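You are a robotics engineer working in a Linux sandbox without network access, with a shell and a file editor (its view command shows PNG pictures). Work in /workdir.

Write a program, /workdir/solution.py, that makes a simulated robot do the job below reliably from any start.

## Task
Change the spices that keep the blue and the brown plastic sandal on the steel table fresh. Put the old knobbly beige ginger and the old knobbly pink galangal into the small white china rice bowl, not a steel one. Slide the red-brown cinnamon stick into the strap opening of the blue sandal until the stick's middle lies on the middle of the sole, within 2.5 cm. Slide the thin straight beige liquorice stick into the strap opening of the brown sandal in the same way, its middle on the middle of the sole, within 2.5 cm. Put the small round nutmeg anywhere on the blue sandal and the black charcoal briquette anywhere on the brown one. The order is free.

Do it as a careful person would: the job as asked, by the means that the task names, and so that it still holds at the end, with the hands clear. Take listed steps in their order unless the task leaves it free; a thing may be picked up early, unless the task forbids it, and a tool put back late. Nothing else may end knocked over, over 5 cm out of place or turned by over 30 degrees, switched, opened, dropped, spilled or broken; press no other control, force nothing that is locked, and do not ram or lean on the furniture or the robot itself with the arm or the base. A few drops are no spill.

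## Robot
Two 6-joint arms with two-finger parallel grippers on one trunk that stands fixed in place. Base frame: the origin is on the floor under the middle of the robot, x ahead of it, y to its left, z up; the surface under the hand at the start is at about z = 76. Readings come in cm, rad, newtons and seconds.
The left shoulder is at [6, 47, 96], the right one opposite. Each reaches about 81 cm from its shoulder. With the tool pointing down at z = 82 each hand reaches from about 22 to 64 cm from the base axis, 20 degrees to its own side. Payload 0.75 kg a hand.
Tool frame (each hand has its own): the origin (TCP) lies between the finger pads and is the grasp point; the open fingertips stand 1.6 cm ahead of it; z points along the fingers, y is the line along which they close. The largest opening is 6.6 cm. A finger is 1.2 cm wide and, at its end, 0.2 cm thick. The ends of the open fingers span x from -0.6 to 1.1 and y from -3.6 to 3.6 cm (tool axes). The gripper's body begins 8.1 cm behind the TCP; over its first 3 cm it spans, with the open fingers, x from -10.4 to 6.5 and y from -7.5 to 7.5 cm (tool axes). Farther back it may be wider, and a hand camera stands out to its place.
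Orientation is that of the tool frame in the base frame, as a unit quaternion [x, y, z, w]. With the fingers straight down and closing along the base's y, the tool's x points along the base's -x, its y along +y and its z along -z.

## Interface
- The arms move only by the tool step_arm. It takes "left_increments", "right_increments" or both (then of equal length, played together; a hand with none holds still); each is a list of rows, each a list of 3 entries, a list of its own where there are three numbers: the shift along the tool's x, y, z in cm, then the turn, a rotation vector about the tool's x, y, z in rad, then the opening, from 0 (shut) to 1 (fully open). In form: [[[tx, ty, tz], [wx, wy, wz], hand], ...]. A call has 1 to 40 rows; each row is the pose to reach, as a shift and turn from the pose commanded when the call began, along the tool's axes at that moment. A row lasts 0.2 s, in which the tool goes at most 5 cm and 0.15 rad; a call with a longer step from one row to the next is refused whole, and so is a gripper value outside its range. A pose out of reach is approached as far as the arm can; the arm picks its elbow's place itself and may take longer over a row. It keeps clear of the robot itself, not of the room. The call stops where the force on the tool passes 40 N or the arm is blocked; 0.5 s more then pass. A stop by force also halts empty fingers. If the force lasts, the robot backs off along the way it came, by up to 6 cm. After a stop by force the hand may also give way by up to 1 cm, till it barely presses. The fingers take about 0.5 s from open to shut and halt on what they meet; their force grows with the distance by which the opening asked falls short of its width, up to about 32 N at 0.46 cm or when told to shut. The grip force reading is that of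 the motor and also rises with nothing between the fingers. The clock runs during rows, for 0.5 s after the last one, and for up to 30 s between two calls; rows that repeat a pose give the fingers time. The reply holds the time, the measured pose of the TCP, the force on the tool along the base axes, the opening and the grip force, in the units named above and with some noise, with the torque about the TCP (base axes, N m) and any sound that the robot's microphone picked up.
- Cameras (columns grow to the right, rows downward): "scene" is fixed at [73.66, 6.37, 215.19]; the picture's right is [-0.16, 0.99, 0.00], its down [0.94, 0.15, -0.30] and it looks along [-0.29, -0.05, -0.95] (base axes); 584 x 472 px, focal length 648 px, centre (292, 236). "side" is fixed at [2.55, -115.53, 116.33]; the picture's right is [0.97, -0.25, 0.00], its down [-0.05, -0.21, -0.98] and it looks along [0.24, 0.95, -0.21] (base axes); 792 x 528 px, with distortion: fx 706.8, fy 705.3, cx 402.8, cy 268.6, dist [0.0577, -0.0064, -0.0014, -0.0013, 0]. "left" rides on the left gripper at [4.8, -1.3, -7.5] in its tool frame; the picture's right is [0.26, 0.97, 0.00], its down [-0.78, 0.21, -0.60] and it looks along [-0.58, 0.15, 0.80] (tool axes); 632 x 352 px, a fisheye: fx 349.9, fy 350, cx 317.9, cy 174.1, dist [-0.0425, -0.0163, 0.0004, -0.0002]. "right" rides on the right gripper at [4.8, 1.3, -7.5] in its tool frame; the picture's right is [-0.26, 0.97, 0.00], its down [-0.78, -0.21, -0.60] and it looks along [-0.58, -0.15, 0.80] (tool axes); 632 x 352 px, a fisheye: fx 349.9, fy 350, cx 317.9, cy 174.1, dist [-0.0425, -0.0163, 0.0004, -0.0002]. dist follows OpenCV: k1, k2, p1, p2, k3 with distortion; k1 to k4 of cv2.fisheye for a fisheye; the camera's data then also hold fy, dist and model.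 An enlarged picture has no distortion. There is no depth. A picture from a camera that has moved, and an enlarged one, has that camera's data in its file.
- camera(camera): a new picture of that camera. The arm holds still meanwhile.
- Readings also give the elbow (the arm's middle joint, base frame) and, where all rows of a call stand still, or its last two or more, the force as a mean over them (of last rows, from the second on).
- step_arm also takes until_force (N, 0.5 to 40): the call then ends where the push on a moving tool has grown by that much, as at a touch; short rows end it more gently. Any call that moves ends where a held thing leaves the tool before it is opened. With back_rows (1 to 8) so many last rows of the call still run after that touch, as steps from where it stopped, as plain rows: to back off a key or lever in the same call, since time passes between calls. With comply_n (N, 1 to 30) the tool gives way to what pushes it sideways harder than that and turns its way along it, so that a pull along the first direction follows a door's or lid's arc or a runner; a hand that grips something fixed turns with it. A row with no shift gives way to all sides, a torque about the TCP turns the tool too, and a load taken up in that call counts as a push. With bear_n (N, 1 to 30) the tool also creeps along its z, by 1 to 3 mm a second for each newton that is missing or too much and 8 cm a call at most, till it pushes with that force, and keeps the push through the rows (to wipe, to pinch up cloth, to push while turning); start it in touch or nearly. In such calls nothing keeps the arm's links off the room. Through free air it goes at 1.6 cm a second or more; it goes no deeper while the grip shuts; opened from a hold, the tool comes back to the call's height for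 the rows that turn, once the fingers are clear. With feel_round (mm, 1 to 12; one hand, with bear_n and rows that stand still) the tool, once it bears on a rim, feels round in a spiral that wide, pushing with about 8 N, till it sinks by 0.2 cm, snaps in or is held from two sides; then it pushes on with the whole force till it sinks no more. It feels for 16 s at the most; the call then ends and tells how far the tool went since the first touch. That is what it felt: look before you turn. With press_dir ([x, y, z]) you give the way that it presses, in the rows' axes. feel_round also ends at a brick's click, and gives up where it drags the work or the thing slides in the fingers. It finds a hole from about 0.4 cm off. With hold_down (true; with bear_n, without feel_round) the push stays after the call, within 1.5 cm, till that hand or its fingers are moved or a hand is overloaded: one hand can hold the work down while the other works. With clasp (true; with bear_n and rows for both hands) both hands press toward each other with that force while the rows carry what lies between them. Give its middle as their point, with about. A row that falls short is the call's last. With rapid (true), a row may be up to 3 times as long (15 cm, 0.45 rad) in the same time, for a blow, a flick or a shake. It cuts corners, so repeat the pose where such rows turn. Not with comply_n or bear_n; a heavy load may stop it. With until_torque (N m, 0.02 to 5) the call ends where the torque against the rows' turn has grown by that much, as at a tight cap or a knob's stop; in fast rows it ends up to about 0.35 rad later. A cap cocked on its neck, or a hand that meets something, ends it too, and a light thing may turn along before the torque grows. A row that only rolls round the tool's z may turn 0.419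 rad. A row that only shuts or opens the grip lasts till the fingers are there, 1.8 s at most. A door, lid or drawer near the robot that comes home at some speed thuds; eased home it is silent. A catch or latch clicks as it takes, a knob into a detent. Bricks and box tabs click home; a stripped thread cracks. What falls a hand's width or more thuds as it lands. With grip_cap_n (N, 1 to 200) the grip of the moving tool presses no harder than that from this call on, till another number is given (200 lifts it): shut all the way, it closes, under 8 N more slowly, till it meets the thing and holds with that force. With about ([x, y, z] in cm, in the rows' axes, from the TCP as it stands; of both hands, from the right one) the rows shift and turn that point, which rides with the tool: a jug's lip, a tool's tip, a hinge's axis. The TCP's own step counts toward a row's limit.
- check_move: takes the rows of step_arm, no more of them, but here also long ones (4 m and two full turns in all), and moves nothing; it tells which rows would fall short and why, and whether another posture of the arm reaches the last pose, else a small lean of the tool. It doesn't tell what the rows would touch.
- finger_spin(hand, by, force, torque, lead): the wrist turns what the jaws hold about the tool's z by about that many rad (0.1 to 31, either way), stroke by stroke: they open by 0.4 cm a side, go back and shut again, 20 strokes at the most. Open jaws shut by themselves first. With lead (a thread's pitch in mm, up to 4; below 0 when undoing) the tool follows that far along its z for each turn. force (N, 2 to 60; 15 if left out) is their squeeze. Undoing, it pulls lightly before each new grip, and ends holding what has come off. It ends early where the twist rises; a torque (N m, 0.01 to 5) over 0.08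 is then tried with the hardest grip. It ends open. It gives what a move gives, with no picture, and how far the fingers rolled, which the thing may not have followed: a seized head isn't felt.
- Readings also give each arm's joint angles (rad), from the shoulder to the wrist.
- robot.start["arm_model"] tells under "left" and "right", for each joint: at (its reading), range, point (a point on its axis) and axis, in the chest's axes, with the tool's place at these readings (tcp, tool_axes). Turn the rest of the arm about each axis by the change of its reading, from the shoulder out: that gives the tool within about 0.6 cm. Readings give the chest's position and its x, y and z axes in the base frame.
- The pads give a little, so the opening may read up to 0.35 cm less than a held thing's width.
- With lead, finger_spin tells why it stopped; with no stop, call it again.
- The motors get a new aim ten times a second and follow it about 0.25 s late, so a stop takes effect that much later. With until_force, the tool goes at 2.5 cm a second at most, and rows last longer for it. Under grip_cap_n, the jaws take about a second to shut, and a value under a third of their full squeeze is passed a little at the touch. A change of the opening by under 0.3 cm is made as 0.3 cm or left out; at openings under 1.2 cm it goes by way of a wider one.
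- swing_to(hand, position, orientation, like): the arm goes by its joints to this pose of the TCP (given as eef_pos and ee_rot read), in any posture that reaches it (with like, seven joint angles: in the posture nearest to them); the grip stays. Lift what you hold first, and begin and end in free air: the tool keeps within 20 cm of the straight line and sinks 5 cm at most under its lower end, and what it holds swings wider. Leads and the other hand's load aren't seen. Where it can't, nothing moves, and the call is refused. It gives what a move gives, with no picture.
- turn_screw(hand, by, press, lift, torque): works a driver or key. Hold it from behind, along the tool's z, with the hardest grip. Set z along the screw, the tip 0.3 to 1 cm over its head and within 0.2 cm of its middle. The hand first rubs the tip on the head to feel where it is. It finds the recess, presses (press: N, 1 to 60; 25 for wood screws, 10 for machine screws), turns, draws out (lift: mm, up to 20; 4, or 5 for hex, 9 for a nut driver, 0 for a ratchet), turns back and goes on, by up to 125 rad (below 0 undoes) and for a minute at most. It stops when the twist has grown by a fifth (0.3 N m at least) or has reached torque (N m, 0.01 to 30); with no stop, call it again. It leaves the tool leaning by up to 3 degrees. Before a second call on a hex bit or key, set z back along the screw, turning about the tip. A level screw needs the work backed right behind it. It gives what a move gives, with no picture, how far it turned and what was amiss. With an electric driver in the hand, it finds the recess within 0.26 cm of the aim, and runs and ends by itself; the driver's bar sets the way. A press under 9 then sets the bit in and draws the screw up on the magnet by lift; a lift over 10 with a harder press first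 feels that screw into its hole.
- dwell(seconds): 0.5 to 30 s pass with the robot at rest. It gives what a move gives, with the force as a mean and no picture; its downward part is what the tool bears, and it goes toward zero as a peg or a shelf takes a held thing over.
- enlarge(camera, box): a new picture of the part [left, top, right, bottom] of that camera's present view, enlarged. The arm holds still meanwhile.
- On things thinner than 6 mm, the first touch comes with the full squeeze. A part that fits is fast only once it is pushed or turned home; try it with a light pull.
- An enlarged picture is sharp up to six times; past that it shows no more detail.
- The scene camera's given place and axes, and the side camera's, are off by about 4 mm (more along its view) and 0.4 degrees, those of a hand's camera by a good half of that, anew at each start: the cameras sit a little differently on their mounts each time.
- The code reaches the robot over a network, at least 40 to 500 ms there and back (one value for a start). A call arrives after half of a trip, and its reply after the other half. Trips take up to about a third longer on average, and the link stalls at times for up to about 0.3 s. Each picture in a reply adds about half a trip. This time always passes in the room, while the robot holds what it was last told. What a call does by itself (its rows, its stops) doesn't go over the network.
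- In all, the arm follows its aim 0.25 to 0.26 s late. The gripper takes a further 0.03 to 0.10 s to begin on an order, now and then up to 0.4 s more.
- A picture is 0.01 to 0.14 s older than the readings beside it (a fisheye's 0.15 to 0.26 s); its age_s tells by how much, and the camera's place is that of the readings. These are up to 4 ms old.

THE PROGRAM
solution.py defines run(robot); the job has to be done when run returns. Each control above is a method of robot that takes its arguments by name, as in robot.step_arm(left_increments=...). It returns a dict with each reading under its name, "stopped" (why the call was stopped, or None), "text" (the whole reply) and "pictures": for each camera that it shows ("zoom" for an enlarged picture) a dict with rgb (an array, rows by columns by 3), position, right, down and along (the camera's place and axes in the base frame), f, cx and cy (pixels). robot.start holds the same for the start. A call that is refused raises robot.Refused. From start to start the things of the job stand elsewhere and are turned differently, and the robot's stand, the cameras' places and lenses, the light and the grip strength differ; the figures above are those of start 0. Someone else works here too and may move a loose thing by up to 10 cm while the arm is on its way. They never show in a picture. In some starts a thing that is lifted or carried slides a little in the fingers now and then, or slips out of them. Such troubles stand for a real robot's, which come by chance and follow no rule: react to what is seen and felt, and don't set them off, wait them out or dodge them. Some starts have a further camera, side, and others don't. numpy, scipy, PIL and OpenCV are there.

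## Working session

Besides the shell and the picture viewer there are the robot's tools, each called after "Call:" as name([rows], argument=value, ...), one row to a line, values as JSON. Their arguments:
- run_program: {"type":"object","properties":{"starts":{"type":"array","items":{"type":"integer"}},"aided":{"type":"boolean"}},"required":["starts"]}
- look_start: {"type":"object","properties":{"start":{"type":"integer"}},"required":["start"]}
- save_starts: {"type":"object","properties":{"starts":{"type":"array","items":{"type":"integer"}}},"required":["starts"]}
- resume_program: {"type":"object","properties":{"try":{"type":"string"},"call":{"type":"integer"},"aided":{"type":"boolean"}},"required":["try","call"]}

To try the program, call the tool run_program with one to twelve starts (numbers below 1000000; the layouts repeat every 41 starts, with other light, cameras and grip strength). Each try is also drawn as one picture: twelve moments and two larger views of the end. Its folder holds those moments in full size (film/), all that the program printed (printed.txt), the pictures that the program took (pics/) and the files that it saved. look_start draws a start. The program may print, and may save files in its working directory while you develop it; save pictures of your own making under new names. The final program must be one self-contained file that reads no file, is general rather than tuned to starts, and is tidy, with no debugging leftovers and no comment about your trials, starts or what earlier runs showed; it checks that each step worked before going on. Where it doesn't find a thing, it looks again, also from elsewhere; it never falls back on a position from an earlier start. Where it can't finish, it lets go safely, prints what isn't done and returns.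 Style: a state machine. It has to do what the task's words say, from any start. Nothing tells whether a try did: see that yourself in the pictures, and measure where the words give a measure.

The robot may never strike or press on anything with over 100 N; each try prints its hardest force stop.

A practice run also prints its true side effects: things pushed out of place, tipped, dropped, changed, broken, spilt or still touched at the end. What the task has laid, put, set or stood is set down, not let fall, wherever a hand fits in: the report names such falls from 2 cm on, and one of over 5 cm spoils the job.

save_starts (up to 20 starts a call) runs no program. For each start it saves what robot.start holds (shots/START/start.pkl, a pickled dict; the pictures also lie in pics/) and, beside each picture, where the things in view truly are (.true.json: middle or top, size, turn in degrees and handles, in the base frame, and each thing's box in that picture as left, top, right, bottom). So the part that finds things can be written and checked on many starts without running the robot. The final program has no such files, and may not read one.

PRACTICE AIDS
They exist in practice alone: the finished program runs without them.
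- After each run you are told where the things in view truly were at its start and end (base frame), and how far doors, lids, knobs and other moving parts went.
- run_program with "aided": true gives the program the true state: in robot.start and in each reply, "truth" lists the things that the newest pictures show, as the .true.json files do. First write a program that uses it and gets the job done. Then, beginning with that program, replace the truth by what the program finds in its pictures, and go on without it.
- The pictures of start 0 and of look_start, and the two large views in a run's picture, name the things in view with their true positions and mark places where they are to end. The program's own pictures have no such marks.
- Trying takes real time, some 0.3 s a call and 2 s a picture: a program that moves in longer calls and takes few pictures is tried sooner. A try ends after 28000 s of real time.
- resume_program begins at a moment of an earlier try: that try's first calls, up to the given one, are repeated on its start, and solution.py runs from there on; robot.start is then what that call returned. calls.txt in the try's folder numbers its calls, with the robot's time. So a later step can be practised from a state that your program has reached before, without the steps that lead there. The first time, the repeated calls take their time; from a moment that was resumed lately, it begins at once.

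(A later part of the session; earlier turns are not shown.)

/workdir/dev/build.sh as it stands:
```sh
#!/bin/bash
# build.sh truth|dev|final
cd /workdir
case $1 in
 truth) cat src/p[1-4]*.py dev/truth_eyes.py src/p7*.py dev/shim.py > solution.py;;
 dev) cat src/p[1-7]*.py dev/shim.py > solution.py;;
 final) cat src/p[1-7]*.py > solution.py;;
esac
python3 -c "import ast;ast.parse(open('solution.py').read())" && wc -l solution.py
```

Call:
run_program(starts=[1285,1256,1246,1264,1235,1252])

```text
start 1285: the program ran to its end; ended at 448 s after 196 calls; force stops 0; side effects: none; picture: runs/031_start1285/film.png
truly, at the start (base frame, cm): ginger piece middle [66.9, -12.1, 78.8], turned -10.0 degrees; green-flowered rice bowl middle [34.3, 27.8, 78.8], turned 114.0 degrees; galangal piece middle [57.6, 10.5, 78.9], turned -168.0 degrees; cinnamon piece middle [38.2, -4.6, 76.5], turned -180.0 degrees; plastic sandal middle [59.8, -10.8, 79.0], turned 170.0 degrees; liquorice piece middle [32.1, 7.5, 76.5], turned -180.0 degrees; plastic sandal middle [64.6, 12.4, 79.0], turned 12.0 degrees; nutmeg middle [42.9, -10.7, 76.9], turned 170.0 degrees; charcoal briquette middle [39.1, 15.0, 80.5], turned -113.0 degrees; ice shaver spiked plate middle [58.4, -29.0, 106.5], turned to 0.0 degrees (shut 0.0, open 360.0); sugar cane press wheel middle [61.4, 30.1, 103.4], turned to 0.0 degrees (shut 0.0, open 360.0); green-flowered soup bowl middle [56.9, -29.0, 81.1], turned 90.0 degrees; ice shaver clamp middle [58.4, -29.0, 119.4], slid to 0.0 (shut 0.0, open 8.5); sugar cane press upper roller middle [61.4, 43.0, 105.5], turned to 0.0 degrees (shut 0.0, open 360.0); ice shaver wheel middle [58.4, -42.4, 116.0], turned to 0.0 degrees (shut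 0.0, open 360.0); sugar cane press lower roller middle [61.4, 43.0, 96.8], turned to -0.0 degrees (shut 0.0, open 360.0)
truly, at the end (base frame, cm): ginger piece middle [34.3, 28.2, 79.8], turned 152.0 degrees; green-flowered rice bowl middle [34.3, 27.8, 78.8], turned 114.0 degrees; galangal piece middle [34.4, 27.9, 77.7], turned -61.0 degrees; cinnamon piece middle [60.5, -11.0, 78.3], turned 175.0 degrees; plastic sandal middle [59.8, -10.8, 79.0], turned 170.0 degrees; liquorice piece middle [64.6, 12.7, 78.3], turned -155.0 degrees; plastic sandal middle [64.8, 12.8, 79.0], turned 13.0 degrees; nutmeg middle [50.4, -9.0, 78.7], turned 155.0 degrees; charcoal briquette middle [56.7, 11.3, 82.3], turned -159.0 degrees; glass mug middle [51.6, 43.0, 82.2], turned -180.0 degrees; ice shaver wheel middle [58.4, -42.4, 116.0], turned to 0.0 degrees (shut 0.0, open 360.0); sugar cane press upper roller middle [61.4, 43.0, 105.5], turned to 0.0 degrees (shut 0.0, open 360.0); sugar cane press lower roller middle [61.4, 43.0, 96.8], turned to -0.0 degrees (shut 0.0, open 360.0); coconut half middle [49.4, -57.0, 78.5], turned 90.0 degrees; ice shaver spiked plate middle [58.4, -29.0, 106.5], turned to 0.0 degrees (shut 0.0, open 360.0); sugar cane press wheel middle [61.4, 30.1, 103.4], turned to 0.0 degrees (shut 0.0, open 360.0)
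truly, parts that move: ice shaver spiked plate turns from 0 (shut) to 360 (open) degrees: 0 at the start, 0 to 0 on the way, 0 at the end; sugar cane press wheel turns from 0 (shut) to 360 (open) degrees: 0 at the start, 0 to 0 on the way, 0 at the end; ice shaver clamp slides from 0 (shut) to 85 (open) mm: 0 at the start, 0 to 0 on the way, 0 at the end; sugar cane press upper roller turns from 0 (shut) to 360 (open) degrees: 0 at the start, 0 to 0 on the way, 0 at the end; ice shaver wheel turns from 0 (shut) to 360 (open) degrees: 0 at the start, 0 to 0 on the way, 0 at the end; sugar cane press lower roller turns from 0 (shut) to 360 (open) degrees: -0 at the start, -0 to -0 on the way, -0 at the end
all six things are in place

start 1256: the program ran to its end; ended at 518 s after 215 calls; force stops 0; side effects: none; picture: runs/031_start1256/film.png
truly, at the start (base frame, cm): ginger piece middle [67.9, -31.7, 78.8], turned -2.0 degrees; green-flowered rice bowl middle [32.8, 16.0, 78.8], turned 3.0 degrees; galangal piece middle [55.0, -7.4, 78.9], turned 10.0 degrees; cinnamon piece middle [37.9, -40.5, 76.5], turned -180.0 degrees; plastic sandal middle [60.7, -31.5, 79.0], turned 178.0 degrees; liquorice piece middle [41.2, -20.1, 76.5], turned 180.0 degrees; plastic sandal middle [48.0, -8.9, 79.0], turned -170.0 degrees; nutmeg middle [31.3, -23.6, 76.9], turned 1.0 degrees; charcoal briquette middle [50.7, 7.3, 80.5], turned -146.0 degrees; ice shaver spiked plate middle [58.4, -49.0, 106.5], turned to 0.0 degrees (shut 0.0, open 360.0); ice shaver clamp middle [58.4, -49.0, 119.4], slid to 0.0 (shut 0.0, open 8.5); ice shaver wheel middle [58.4, -62.4, 116.0], turned to 0.0 degrees (shut 0.0, open 360.0); sugar cane press wheel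 middle [61.4, 10.0, 103.4], turned to 0.0 degrees (shut 0.0, open 360.0); green-flowered soup bowl middle [56.9, -49.0, 81.1], turned 90.0 degrees; sugar cane press upper roller middle [61.4, 23.0, 105.5], turned to 0.0 degrees (shut 0.0, open 360.0); glass mug middle [51.6, 23.0, 82.2], turned -180.0 degrees
truly, at the end (base frame, cm): ginger piece middle [32.7, 15.8, 79.8], turned 97.0 degrees; green-flowered rice bowl middle [32.8, 16.0, 78.8], turned 3.0 degrees; galangal piece middle [32.6, 16.3, 77.8], turned 89.0 degrees; cinnamon piece middle [60.9, -31.5, 78.3], turned 173.0 degrees; plastic sandal middle [60.7, -31.4, 79.0], turned 178.0 degrees; liquorice piece middle [49.0, -8.6, 78.3], turned 11.0 degrees; plastic sandal middle [47.9, -9.0, 79.0], turned -170.0 degrees; nutmeg middle [69.1, -31.6, 78.7], turned 137.0 degrees; charcoal briquette middle [56.1, -7.7, 82.3], turned 153.0 degrees; ice shaver spiked plate middle [58.4, -49.0, 106.5], turned to 0.0 degrees (shut 0.0, open 360.0); ice shaver clamp middle [58.4, -49.0, 119.4], slid to 0.0 (shut 0.0, open 8.5); green-flowered soup bowl middle [56.9, -49.0, 81.1], turned 90.0 degrees; glass mug middle [51.6, 23.0, 82.2], turned -180.0 degrees; ice shaver wheel middle [58.4, -62.4, 116.0], turned to 0.0 degrees (shut 0.0, open 360.0); sugar cane press upper roller middle [61.4, 23.0, 105.5], turned to 0.0 degrees (shut 0.0, open 360.0); sugar cane press lower roller middle [61.4, 23.0, 96.8], turned to -0.0 degrees (shut 0.0, open 360.0)
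truly, parts that move: ice shaver spiked plate turns from 0 (shut) to 360 (open) degrees: 0 at the start, 0 to 0 on the way, 0 at the end; ice shaver clamp slides from 0 (shut) to 85 (open) mm: 0 at the start, 0 to 0 on the way, 0 at the end; ice shaver wheel turns from 0 (shut) to 360 (open) degrees: 0 at the start, 0 to 0 on the way, 0 at the end; sugar cane press wheel turns from 0 (shut) to 360 (open) degrees: 0 at the start, 0 to 0 on the way, 0 at the end; sugar cane press upper roller turns from 0 (shut) to 360 (open) degrees: 0 at the start, 0 to 0 on the way, 0 at the end; sugar cane press lower roller turns from 0 (shut) to 360 (open) degrees: -0 at the start, -0 to -0 on the way, -0 at the end
not done: liquorice

start 1246: the program ran to its end; ended at 649 s after 243 calls; force stops 0; side effects: none; picture: runs/031_start1246/film.png
truly, at the start (base frame, cm): ginger piece middle [69.9, -17.4, 78.8], turned -12.0 degrees; green-flowered rice bowl middle [42.5, 27.9, 78.8], turned 173.0 degrees; galangal piece middle [53.9, -0.2, 78.9], turned -1.0 degrees; cinnamon piece middle [37.7, -35.6, 76.5], turned -180.0 degrees; plastic sandal middle [62.9, -15.8, 79.0], turned 168.0 degrees; liquorice piece middle [37.9, -8.1, 76.5], turned 180.0 degrees; plastic sandal middle [46.7, -0.4, 79.0], turned 179.0 degrees; nutmeg middle [35.1, -32.0, 76.9], turned 39.0 degrees; charcoal briquette middle [40.8, 11.8, 80.5], turned 9.0 degrees; sugar cane press wheel middle [66.4, 15.0, 103.4], turned to 0.0 degrees (shut 0.0, open 360.0); glass mug middle [56.6, 28.0, 82.2], turned -180.0 degrees; sugar cane press upper roller middle [66.4, 28.0, 105.5], turned to 0.0 degrees (shut 0.0, open 360.0); sugar cane press lower roller middle [66.4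, 28.0, 96.8], turned to -0.0 degrees (shut 0.0, open 360.0); ice shaver spiked plate middle [63.4, -44.0, 106.5], turned to 0.0 degrees (shut 0.0, open 360.0); ice shaver clamp middle [63.4, -44.0, 119.4], slid to 0.0 (shut 0.0, open 8.5)
truly, at the end (base frame, cm): ginger piece middle [43.9, 27.1, 79.5], turned -117.0 degrees; green-flowered rice bowl middle [42.2, 27.7, 78.8], turned 175.0 degrees; galangal piece middle [41.9, 27.1, 77.8], turned -175.0 degrees; cinnamon piece middle [63.6, -15.8, 78.3], turned 165.0 degrees; plastic sandal middle [62.5, -15.9, 79.0], turned 168.0 degrees; liquorice piece middle [46.1, -0.5, 78.3], turned -2.0 degrees; plastic sandal middle [46.5, -0.6, 79.0], turned 178.0 degrees; nutmeg middle [52.8, -13.6, 78.7], turned -159.0 degrees; charcoal briquette middle [54.5, -1.2, 82.3], turned -8.0 degrees; ice shaver spiked plate middle [63.4, -44.0, 106.5], turned to 0.0 degrees (shut 0.0, open 360.0); ice shaver clamp middle [63.4, -44.0, 119.4], slid to 0.0 (shut 0.0, open 8.5); glass mug middle [56.6, 28.0, 82.2], turned -180.0 degrees; green-flowered soup bowl middle [61.9, -44.0, 81.1], turned 90.0 degrees; sugar cane press upper roller middle [66.4, 28.0, 105.5], turned to 0.0 degrees (shut 0.0, open 360.0); sugar cane press lower roller middle [66.4, 28.0, 96.8], turned to -0.0 degrees (shut 0.0, open 360.0)
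truly, parts that move: sugar cane press wheel turns from 0 (shut) to 360 (open) degrees: 0 at the start, 0 to 0 on the way, 0 at the end; sugar cane press upper roller turns from 0 (shut) to 360 (open) degrees: 0 at the start, 0 to 0 on the way, 0 at the end; sugar cane press lower roller turns from 0 (shut) to 360 (open) degrees: -0 at the start, -0 to -0 on the way, -0 at the end; ice shaver spiked plate turns from 0 (shut) to 360 (open) degrees: 0 at the start, 0 to 0 on the way, 0 at the end; ice shaver clamp slides from 0 (shut) to 85 (open) mm: 0 at the start, 0 to 0 on the way, 0 at the end; ice shaver wheel turns from 0 (shut) to 360 (open) degrees: 0 at the start, 0 to 0 on the way, 0 at the end
all six things are in place

start 1264: the program ran to its end; ended at 539 s after 224 calls; force stops 0; side effects: none; picture: runs/031_start1264/film.png
truly, at the start (base frame, cm): ginger piece middle [68.4, -31.8, 78.8], turned -29.0 degrees; green-flowered rice bowl middle [37.4, 17.1, 78.8], turned 86.0 degrees; galangal piece middle [63.5, -6.6, 78.9], turned -4.0 degrees; cinnamon piece middle [42.3, -31.9, 76.5], turned -180.0 degrees; plastic sandal middle [62.1, -28.3, 79.0], turned 151.0 degrees; liquorice piece middle [33.5, -9.8, 76.5], turned 180.0 degrees; plastic sandal middle [56.3, -6.5, 79.0], turned 176.0 degrees; nutmeg middle [29.9, -14.6, 76.9], turned -138.0 degrees; charcoal briquette middle [36.6, -3.2, 80.5], turned -104.0 degrees; sugar cane press wheel middle [61.4, 10.0, 103.4], turned to 0.0 degrees (shut 0.0, open 360.0); sugar cane press upper roller middle [61.4, 23.0, 105.5], turned to 0.0 degrees (shut 0.0, open 360.0); sugar cane press sprung bearing middle [61.4, 23.0, 106.3], slid to -0.0 (shut 0.0, open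 1.0); sugar cane press lower roller middle [61.4, 23.0, 96.8], turned to -0.0 degrees (shut 0.0, open 360.0); glass mug middle [51.6, 23.0, 82.2], turned -180.0 degrees; ice shaver spiked plate middle [58.4, -49.0, 106.5], turned to 0.0 degrees (shut 0.0, open 360.0); ice shaver clamp middle [58.4, -49.0, 119.4], slid to 0.0 (shut 0.0, open 8.5)
truly, at the end (base frame, cm): ginger piece middle [36.3, 18.2, 79.3], turned 43.0 degrees; green-flowered rice bowl middle [37.4, 17.1, 78.8], turned 86.0 degrees; galangal piece middle [37.3, 17.3, 77.7], turned 51.0 degrees; cinnamon piece middle [62.3, -28.0, 78.3], turned -36.0 degrees; plastic sandal middle [61.9, -28.5, 79.0], turned 151.0 degrees; liquorice piece middle [56.2, -6.3, 78.3], turned -13.0 degrees; plastic sandal middle [56.3, -6.6, 79.0], turned 176.0 degrees; nutmeg middle [54.0, -23.4, 78.7], turned 22.0 degrees; charcoal briquette middle [64.4, -7.4, 82.3], turned -54.0 degrees; ice shaver spiked plate middle [58.4, -49.0, 106.5], turned to 0.0 degrees (shut 0.0, open 360.0); ice shaver clamp middle [58.4, -49.0, 119.4], slid to 0.0 (shut 0.0, open 8.5); green-flowered soup bowl middle [56.9, -49.0, 81.1], turned 90.0 degrees; glass mug middle [51.6, 23.0, 82.2], turned -180.0 degrees; ice shaver wheel middle [58.4, -62.4, 116.0], turned to 0.0 degrees (shut 0.0, open 360.0); sugar cane press upper roller middle [61.4, 23.0, 105.5], turned to 0.0 degrees (shut 0.0, open 360.0); sugar cane press lower roller middle [61.4, 23.0, 96.8], turned to -0.0 degrees (shut 0.0, open 360.0)
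truly, parts that move: sugar cane press wheel turns from 0 (shut) to 360 (open) degrees: 0 at the start, 0 to 0 on the way, 0 at the end; sugar cane press upper roller turns from 0 (shut) to 360 (open) degrees: 0 at the start, 0 to 0 on the way, 0 at the end; sugar cane press sprung bearing slides from 0 (shut) to 10 (open) mm: -0 at the start, -0 to -0 on the way, -0 at the end; sugar cane press lower roller turns from 0 (shut) to 360 (open) degrees: -0 at the start, -0 to -0 on the way, -0 at the end; ice shaver spiked plate turns from 0 (shut) to 360 (open) degrees: 0 at the start, 0 to 0 on the way, 0 at the end; ice shaver clamp slides from 0 (shut) to 85 (open) mm: 0 at the start, 0 to 0 on the way, 0 at the end; ice shaver wheel turns from 0 (shut) to 360 (open) degrees: 0 at the start, 0 to 0 on the way, 0 at the end
all six things are in place

start 1235: the program ran to its end; ended at 638 s after 212 calls; force stops 1, the hardest at 45 N; side effects: none; picture: runs/031_start1235/film.png
truly, at the start (base frame, cm): ginger piece middle [44.9, -4.8, 78.8], turned 165.0 degrees; green-flowered rice bowl middle [33.3, 38.7, 78.8], turned 101.0 degrees; galangal piece middle [58.8, 25.4, 78.9], turned 105.0 degrees; cinnamon piece middle [37.5, -26.3, 76.5], turned -180.0 degrees; plastic sandal middle [51.9, -6.6, 79.0], turned -15.0 degrees; liquorice piece middle [31.4, 9.2, 76.5], turned 180.0 degrees; plastic sandal middle [61.1, 18.5, 79.0], turned -75.0 degrees; nutmeg middle [27.6, -8.4, 76.9], turned 79.0 degrees; charcoal briquette middle [33.7, 26.5, 80.5], turned -148.0 degrees; sugar cane press wheel middle [61.4, 30.0, 103.4], turned to 0.0 degrees (shut 0.0, open 360.0); sugar cane press upper roller middle [61.4, 43.0, 105.5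], turned to 0.0 degrees (shut 0.0, open 360.0); ice shaver spiked plate middle [58.4, -29.0, 106.5], turned to 0.0 degrees (shut 0.0, open 360.0); sugar cane press lower roller middle [61.4, 43.0, 96.8], turned to -0.0 degrees (shut 0.0, open 360.0); ice shaver clamp middle [58.4, -29.0, 119.4], slid to 0.0 (shut 0.0, open 8.5); glass mug middle [51.6, 43.0, 82.2], turned -180.0 degrees; green-flowered soup bowl middle [56.9, -29.0, 81.1], turned 90.0 degrees
truly, at the end (base frame, cm): ginger piece middle [36.2, 38.4, 78.7], turned -143.0 degrees; green-flowered rice bowl middle [34.9, 39.4, 78.8], turned 84.0 degrees; galangal piece middle [34.2, 40.2, 77.9], turned -153.0 degrees; cinnamon piece middle [52.4, -6.5, 78.3], turned 167.0 degrees; plastic sandal middle [52.0, -6.5, 79.0], turned -14.0 degrees; liquorice piece middle [58.8, 17.1, 78.3], turned -147.0 degrees; plastic sandal middle [61.4, 17.5, 79.0], turned -73.0 degrees; nutmeg middle [43.2, -4.7, 78.7], turned -131.0 degrees; charcoal briquette middle [63.7, 7.3, 82.3], turned 93.0 degrees; glass mug middle [51.6, 43.0, 82.2], turned -180.0 degrees; sugar cane press upper roller middle [61.4, 43.0, 105.5], turned to 0.0 degrees (shut 0.0, open 360.0); ice shaver wheel middle [58.4, -42.4, 116.0], turned to 0.0 degrees (shut 0.0, open 360.0); sugar cane press lower roller middle [61.4, 43.0, 96.8], turned to -0.0 degrees (shut 0.0, open 360.0); ice shaver spiked plate middle [58.4, -29.0, 106.5], turned to 0.0 degrees (shut 0.0, open 360.0); coconut half middle [49.4, -57.0, 78.5], turned 90.0 degrees; sugar cane press wheel middle [61.4, 30.0, 103.4], turned to 0.0 degrees (shut 0.0, open 360.0)
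truly, parts that move: sugar cane press wheel turns from 0 (shut) to 360 (open) degrees: 0 at the start, 0 to 0 on the way, 0 at the end; sugar cane press upper roller turns from 0 (shut) to 360 (open) degrees: 0 at the start, 0 to 0 on the way, 0 at the end; ice shaver spiked plate turns from 0 (shut) to 360 (open) degrees: 0 at the start, 0 to 0 on the way, 0 at the end; sugar cane press lower roller turns from 0 (shut) to 360 (open) degrees: -0 at the start, -0 to -0 on the way, -0 at the end; ice shaver clamp slides from 0 (shut) to 85 (open) mm: 0 at the start, 0 to 0 on the way, 0 at the end; ice shaver wheel turns from 0 (shut) to 360 (open) degrees: 0 at the start, 0 to 0 on the way, 0 at the end
carry interrupted: the hand does not get to its aim
put_back interrupted: stopped in row 16 (left hand): the force on the tool passed its limit at 45 N (the readings are from after the stop); the commanded pose is now the measured one
not done: liquorice

start 1252: the program ran to its end; ended at 401 s after 179 calls; force stops 0; side effects: none; picture: runs/031_start1252/film.png
truly, at the start (base frame, cm): ginger piece middle [44.0, -3.0, 78.8], turned 180.0 degrees; green-flowered rice bowl middle [33.7, 39.2, 78.8], turned 43.0 degrees; galangal piece middle [44.0, 13.7, 78.9], turned 180.0 degrees; cinnamon piece middle [42.4, -27.1, 76.5], turned -180.0 degrees; plastic sandal middle [51.3, -3.0, 79.0], turned 0.0 degrees; liquorice piece middle [34.9, 4.2, 76.5], turned 180.0 degrees; plastic sandal middle [51.3, 14.0, 79.0], turned 0.0 degrees; nutmeg middle [32.0, -1.5, 76.9], turned -143.0 degrees; charcoal briquette middle [58.7, 28.9, 80.5], turned -48.0 degrees; sugar cane press wheel middle [61.4, 30.0, 103.4], turned to 0.0 degrees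 (shut 0.0, open 360.0); ice shaver spiked plate middle [58.4, -29.0, 106.5], turned to 0.0 degrees (shut 0.0, open 360.0); ice shaver clamp middle [58.4, -29.0, 119.4], slid to 0.0 (shut 0.0, open 8.5); sugar cane press upper roller middle [61.4, 43.0, 105.5], turned to 0.0 degrees (shut 0.0, open 360.0); sugar cane press lower roller middle [61.4, 43.0, 96.8], turned to -0.0 degrees (shut 0.0, open 360.0); glass mug middle [51.6, 43.0, 82.2], turned -180.0 degrees; green-flowered soup bowl middle [56.9, -29.0, 81.1], turned 90.0 degrees
truly, at the end (base frame, cm): ginger piece middle [34.1, 39.6, 79.8], turned -98.0 degrees; green-flowered rice bowl middle [33.7, 39.2, 78.8], turned 43.0 degrees; galangal piece middle [34.0, 39.0, 77.6], turned -137.0 degrees; cinnamon piece middle [51.7, -3.1, 78.3], turned 179.0 degrees; plastic sandal middle [51.2, -3.1, 79.0], turned 0.0 degrees; liquorice piece middle [51.3, 14.3, 78.3], turned 178.0 degrees; plastic sandal middle [51.3, 14.4, 79.0], turned -1.0 degrees; nutmeg middle [43.6, -3.8, 78.7], turned -133.0 degrees; charcoal briquette middle [42.6, 14.3, 82.3], turned -78.0 degrees; glass mug middle [51.6, 43.0, 82.2], turned -180.0 degrees; ice shaver wheel middle [58.4, -42.4, 116.0], turned to 0.0 degrees (shut 0.0, open 360.0); sugar cane press upper roller middle [61.4, 43.0, 105.5], turned to 0.0 degrees (shut 0.0, open 360.0); ice shaver spiked plate middle [58.4, -29.0, 106.5], turned to 0.0 degrees (shut 0.0, open 360.0); sugar cane press lower roller middle [61.4, 43.0, 96.8], turned to -0.0 degrees (shut 0.0, open 360.0); coconut half middle [49.4, -57.0, 78.5], turned 90.0 degrees; sugar cane press wheel middle [61.4, 30.0, 103.4], turned to 0.0 degrees (shut 0.0, open 360.0)
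truly, parts that move: sugar cane press wheel turns from 0 (shut) to 360 (open) degrees: 0 at the start, 0 to 0 on the way, 0 at the end; ice shaver spiked plate turns from 0 (shut) to 360 (open) degrees: 0 at the start, 0 to 0 on the way, 0 at the end; ice shaver clamp slides from 0 (shut) to 85 (open) mm: 0 at the start, 0 to 0 on the way, 0 at the end; sugar cane press upper roller turns from 0 (shut) to 360 (open) degrees: 0 at the start, 0 to 0 on the way, 0 at the end; sugar cane press lower roller turns from 0 (shut) to 360 (open) degrees: -0 at the start, -0 to -0 on the way, -0 at the end; ice shaver wheel turns from 0 (shut) to 360 (open) degrees: 0 at the start, 0 to 0 on the way, 0 at the end
all six things are in place
```

View /workdir/runs/031_start1235/film.png

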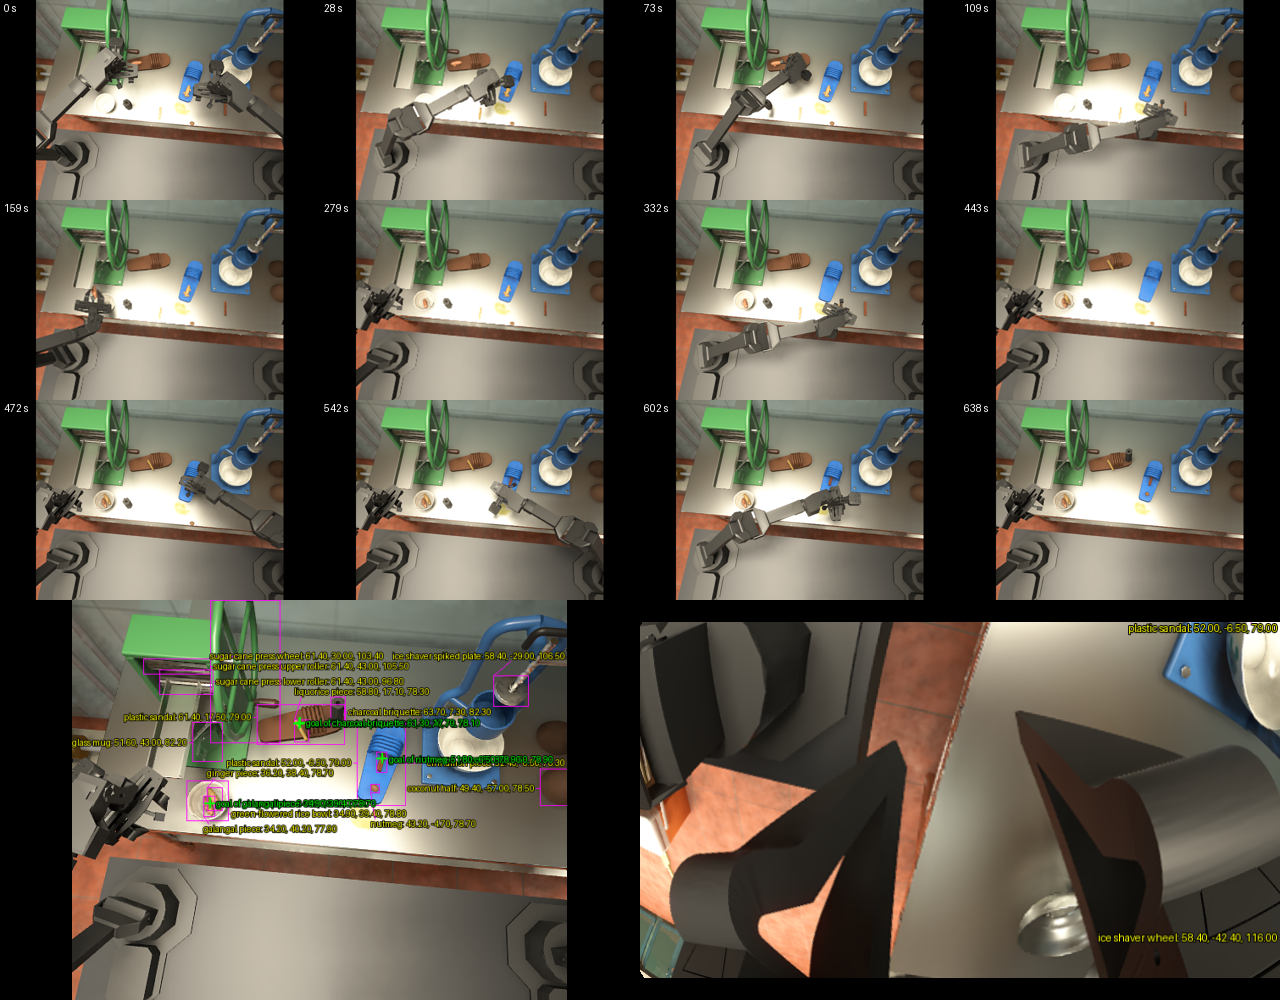

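```bash
cd /workdir; cp solution.py dev/solution_031_final.py; rm -rf /tmp/src_031; cp -r src /tmp/src_031; awk '{printf "%s:%s%s ", $1, int($2), substr($4,1,2)}' runs/031_start1235/calls.txt; echo; ls runs/031_start1235/pics | grep png | tr '\n' ' '; dev/build.sh dev
```

```text
1:0ca 2:1sw 3:4st 4:5sw 5:8st 6:8ca 7:9ca 8:10en 9:23st 10:23ca 11:28st 12:28ca 13:35st 14:44st 15:44ca 16:49st 17:49ca 18:57st 19:57ca 20:58en 21:65st 22:71st 23:72st 24:72ca 25:73ca 26:77st 27:78st 28:80st 29:81st 30:83st 31:84st 32:87st 33:90st 34:98st 35:98ca 36:99ca 37:108st 38:108ca 39:109en 40:118st 41:120st 42:128st 43:130st 44:138st 45:146st 46:152st 47:158st 48:164st 49:170st 50:177st 51:183st 52:191st 53:199st 54:208st 55:216st 56:224st 57:232st 58:241st 59:243st 60:251st 61:252st 62:256st 63:257st 64:264st 65:271st 66:278st 67:279sw 68:279ca 69:280en 70:286st 71:292st 72:294st 73:295st 74:295ca 75:296ca 76:301st 77:302st 78:303st 79:304st 80:305st 81:308st 82:312st 83:320st 84:320ca 85:321ca 86:327st 87:331st 88:332ca 89:341st 90:341ca 91:342ca 92:345st 93:346st 94:348st 95:349st 96:350st 97:351st 98:355st 99:355ca 100:364st 101:365sw 102:365ca 103:390st 104:395st 105:395ca 106:396ca 107:399st 108:400st 109:402st 110:403st 111:406st 112:409st 113:415st 114:420st 115:420ca 116:420ca 117:425st 118:426st 119:427st 120:428st 121:430st 122:431st 123:435st 124:435ca 125:443st 126:444sw 127:444ca 128:451st 129:451ca 130:451ca 131:455st 132:456st 133:457st 134:459st 135:460st 136:461st 137:464st 138:467st 139:471st 140:472ca 141:472ca 142:477st 143:478st 144:480st 145:481st 146:482st 147:483st 148:485st 149:490st 150:490ca 151:495st 152:496sw 153:496ca 154:517st 155:518st 156:518ca 157:518ca 158:522st 159:523st 160:524st 161:527st 162:530st 163:535st 164:540st 165:540ca 166:541ca 167:545st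 168:546st 169:548st 170:549st 171:550st 172:551st 173:552st 174:555st 175:555ca 176:561st 177:565st 178:566sw 179:566ca 180:573st 181:573ca 182:574ca 183:577st 184:578st 185:579st 186:582st 187:585st 188:593st 189:594st 190:595ca 191:595ca 192:601st 193:601ca 194:602en 195:609st 196:609ca 197:609ca 198:613st 199:615st 200:616st 201:618st 202:619st 203:620st 204:622st 205:623st 206:625st 207:626st 208:630st 209:630ca 210:636st 211:637sw 212:637ca 
000_left.png 000_right.png 000_scene.png 000_side.png 001_scene.png 007_scene.png 008_scene.png 009_zoom.png 012_left.png 015_left.png 020_right.png 023_right.png 026_scene.png 027_zoom.png 033_left.png 034_scene.png 048_left.png 049_scene.png 052_scene.png 053_zoom.png 095_scene.png 096_zoom.png 102_left.png 103_scene.png 113_left.png 114_scene.png 117_scene.png 119_left.png 120_scene.png 128_left.png 132_scene.png 136_left.png 137_scene.png 147_left.png 148_scene.png 156_left.png 160_scene.png 162_right.png 163_scene.png 173_right.png 174_scene.png 183_right.png 186_scene.png 189_right.png 190_scene.png 198_right.png 199_scene.png 208_right.png 212_scene.png 214_left.png 215_scene.png 223_left.png 224_scene.png 226_scene.png 227_zoom.png 229_left.png 230_scene.png 242_left.png 245_scene.png 2366 solution.py
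```

Call:
run_program(starts=[1235,1256], aided=true)

```text
start 1235: the program ran to its end; ended at 1039 s after 440 calls; force stops 0; side effects: galangal piece1 broken; picture: runs/032_start1235/film.png
truly, at the start (base frame, cm): ginger piece middle [44.9, -4.8, 78.8], turned 165.0 degrees; green-flowered rice bowl middle [33.3, 38.7, 78.8], turned 101.0 degrees; galangal piece middle [58.8, 25.4, 78.9], turned 105.0 degrees; cinnamon piece middle [37.5, -26.3, 76.5], turned -180.0 degrees; plastic sandal middle [51.9, -6.6, 79.0], turned -15.0 degrees; liquorice piece middle [31.4, 9.2, 76.5], turned 180.0 degrees; plastic sandal middle [61.1, 18.5, 79.0], turned -75.0 degrees; nutmeg middle [27.6, -8.4, 76.9], turned 79.0 degrees; charcoal briquette middle [33.7, 26.5, 80.5], turned -148.0 degrees; sugar cane press wheel middle [61.4, 30.0, 103.4], turned to 0.0 degrees (shut 0.0, open 360.0); sugar cane press upper roller middle [61.4, 43.0, 105.5], turned to 0.0 degrees (shut 0.0, open 360.0); ice shaver spiked plate middle [58.4, -29.0, 106.5], turned to 0.0 degrees (shut 0.0, open 360.0); sugar cane press lower roller middle [61.4, 43.0, 96.8], turned to -0.0 degrees (shut 0.0, open 360.0); ice shaver clamp middle [58.4, -29.0, 119.4], slid to 0.0 (shut 0.0, open 8.5); glass mug middle [51.6, 43.0, 82.2], turned -180.0 degrees; green-flowered soup bowl middle [56.9, -29.0, 81.1], turned 90.0 degrees
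truly, at the end (base frame, cm): ginger piece middle [33.9, 37.7, 78.2], turned -74.0 degrees; green-flowered rice bowl middle [33.8, 37.9, 78.8], turned 106.0 degrees; galangal piece middle [42.4, -3.1, 78.8], turned 117.0 degrees; cinnamon piece middle [52.0, -6.7, 78.3], turned 166.0 degrees; plastic sandal middle [51.9, -6.9, 79.0], turned -14.0 degrees; liquorice piece middle [61.1, 17.3, 78.3], turned -69.0 degrees; plastic sandal middle [61.2, 18.0, 79.0], turned -74.0 degrees; nutmeg middle [44.3, -6.4, 78.7], turned -149.0 degrees; charcoal briquette middle [63.3, 7.9, 82.3], turned -169.0 degrees; glass mug middle [51.6, 43.0, 82.2], turned -180.0 degrees; ice shaver wheel middle [58.4, -42.4, 116.0], turned to 0.0 degrees (shut 0.0, open 360.0); sugar cane press upper roller middle [61.4, 43.0, 105.5], turned to 0.0 degrees (shut 0.0, open 360.0); ice shaver spiked plate middle [58.4, -29.0, 106.5], turned to 0.0 degrees (shut 0.0, open 360.0); sugar cane press lower roller middle [61.4, 43.0, 96.8], turned to -0.0 degrees (shut 0.0, open 360.0); coconut half middle [49.4, -57.0, 78.5], turned 90.0 degrees; sugar cane press wheel middle [61.4, 30.0, 103.4], turned to 0.0 degrees (shut 0.0, open 360.0)
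truly, parts that move: sugar cane press wheel turns from 0 (shut) to 360 (open) degrees: 0 at the start, 0 to 0 on the way, 0 at the end; sugar cane press upper roller turns from 0 (shut) to 360 (open) degrees: 0 at the start, 0 to 0 on the way, 0 at the end; ice shaver spiked plate turns from 0 (shut) to 360 (open) degrees: 0 at the start, 0 to 0 on the way, 0 at the end; sugar cane press lower roller turns from 0 (shut) to 360 (open) degrees: -0 at the start, -0 to -0 on the way, -0 at the end; ice shaver clamp slides from 0 (shut) to 85 (open) mm: 0 at the start, 0 to 0 on the way, 0 at the end; ice shaver wheel turns from 0 (shut) to 360 (open) degrees: 0 at the start, 0 to 0 on the way, 0 at the end
carry interrupted: stopped in row 5 (left hand): the held thing left the tool; the commanded pose is now the measured one
approach interrupted: the hand does not get to its aim
approach interrupted: the hand does not get to its aim
not done: galangal

start 1256: the program ran to its end; ended at 504 s after 203 calls; force stops 0; side effects: none; picture: runs/032_start1256/film.png
truly, at the start (base frame, cm): ginger piece middle [67.9, -31.7, 78.8], turned -2.0 degrees; green-flowered rice bowl middle [32.8, 16.0, 78.8], turned 3.0 degrees; galangal piece middle [55.0, -7.4, 78.9], turned 10.0 degrees; cinnamon piece middle [37.9, -40.5, 76.5], turned -180.0 degrees; plastic sandal middle [60.7, -31.5, 79.0], turned 178.0 degrees; liquorice piece middle [41.2, -20.1, 76.5], turned 180.0 degrees; plastic sandal middle [48.0, -8.9, 79.0], turned -170.0 degrees; nutmeg middle [31.3, -23.6, 76.9], turned 1.0 degrees; charcoal briquette middle [50.7, 7.3, 80.5], turned -146.0 degrees; ice shaver spiked plate middle [58.4, -49.0, 106.5], turned to 0.0 degrees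 (shut 0.0, open 360.0); ice shaver clamp middle [58.4, -49.0, 119.4], slid to 0.0 (shut 0.0, open 8.5); ice shaver wheel middle [58.4, -62.4, 116.0], turned to 0.0 degrees (shut 0.0, open 360.0); sugar cane press wheel middle [61.4, 10.0, 103.4], turned to 0.0 degrees (shut 0.0, open 360.0); green-flowered soup bowl middle [56.9, -49.0, 81.1], turned 90.0 degrees; sugar cane press upper roller middle [61.4, 23.0, 105.5], turned to 0.0 degrees (shut 0.0, open 360.0); glass mug middle [51.6, 23.0, 82.2], turned -180.0 degrees
truly, at the end (base frame, cm): ginger piece middle [32.8, 15.7, 79.8], turned 95.0 degrees; green-flowered rice bowl middle [32.8, 16.0, 78.8], turned 3.0 degrees; galangal piece middle [32.7, 16.3, 77.8], turned 87.0 degrees; cinnamon piece middle [60.8, -31.8, 78.3], turned 172.0 degrees; plastic sandal middle [60.7, -31.5, 79.0], turned 178.0 degrees; liquorice piece middle [48.7, -8.8, 78.3], turned 8.0 degrees; plastic sandal middle [47.9, -9.0, 79.0], turned -170.0 degrees; nutmeg middle [69.1, -31.8, 78.7], turned 136.0 degrees; charcoal briquette middle [56.0, -7.5, 82.3], turned 153.0 degrees; ice shaver spiked plate middle [58.4, -49.0, 106.5], turned to 0.0 degrees (shut 0.0, open 360.0); ice shaver clamp middle [58.4, -49.0, 119.4], slid to 0.0 (shut 0.0, open 8.5); green-flowered soup bowl middle [56.9, -49.0, 81.1], turned 90.0 degrees; glass mug middle [51.6, 23.0, 82.2], turned -180.0 degrees; ice shaver wheel middle [58.4, -62.4, 116.0], turned to 0.0 degrees (shut 0.0, open 360.0); sugar cane press upper roller middle [61.4, 23.0, 105.5], turned to 0.0 degrees (shut 0.0, open 360.0); sugar cane press lower roller middle [61.4, 23.0, 96.8], turned to -0.0 degrees (shut 0.0, open 360.0)
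truly, parts that move: ice shaver spiked plate turns from 0 (shut) to 360 (open) degrees: 0 at the start, 0 to 0 on the way, 0 at the end; ice shaver clamp slides from 0 (shut) to 85 (open) mm: 0 at the start, 0 to 0 on the way, 0 at the end; ice shaver wheel turns from 0 (shut) to 360 (open) degrees: 0 at the start, 0 to 0 on the way, 0 at the end; sugar cane press wheel turns from 0 (shut) to 360 (open) degrees: 0 at the start, 0 to 0 on the way, 0 at the end; sugar cane press upper roller turns from 0 (shut) to 360 (open) degrees: 0 at the start, 0 to 0 on the way, 0 at the end; sugar cane press lower roller turns from 0 (shut) to 360 (open) degrees: -0 at the start, -0 to -0 on the way, -0 at the end
all six things are in place
```

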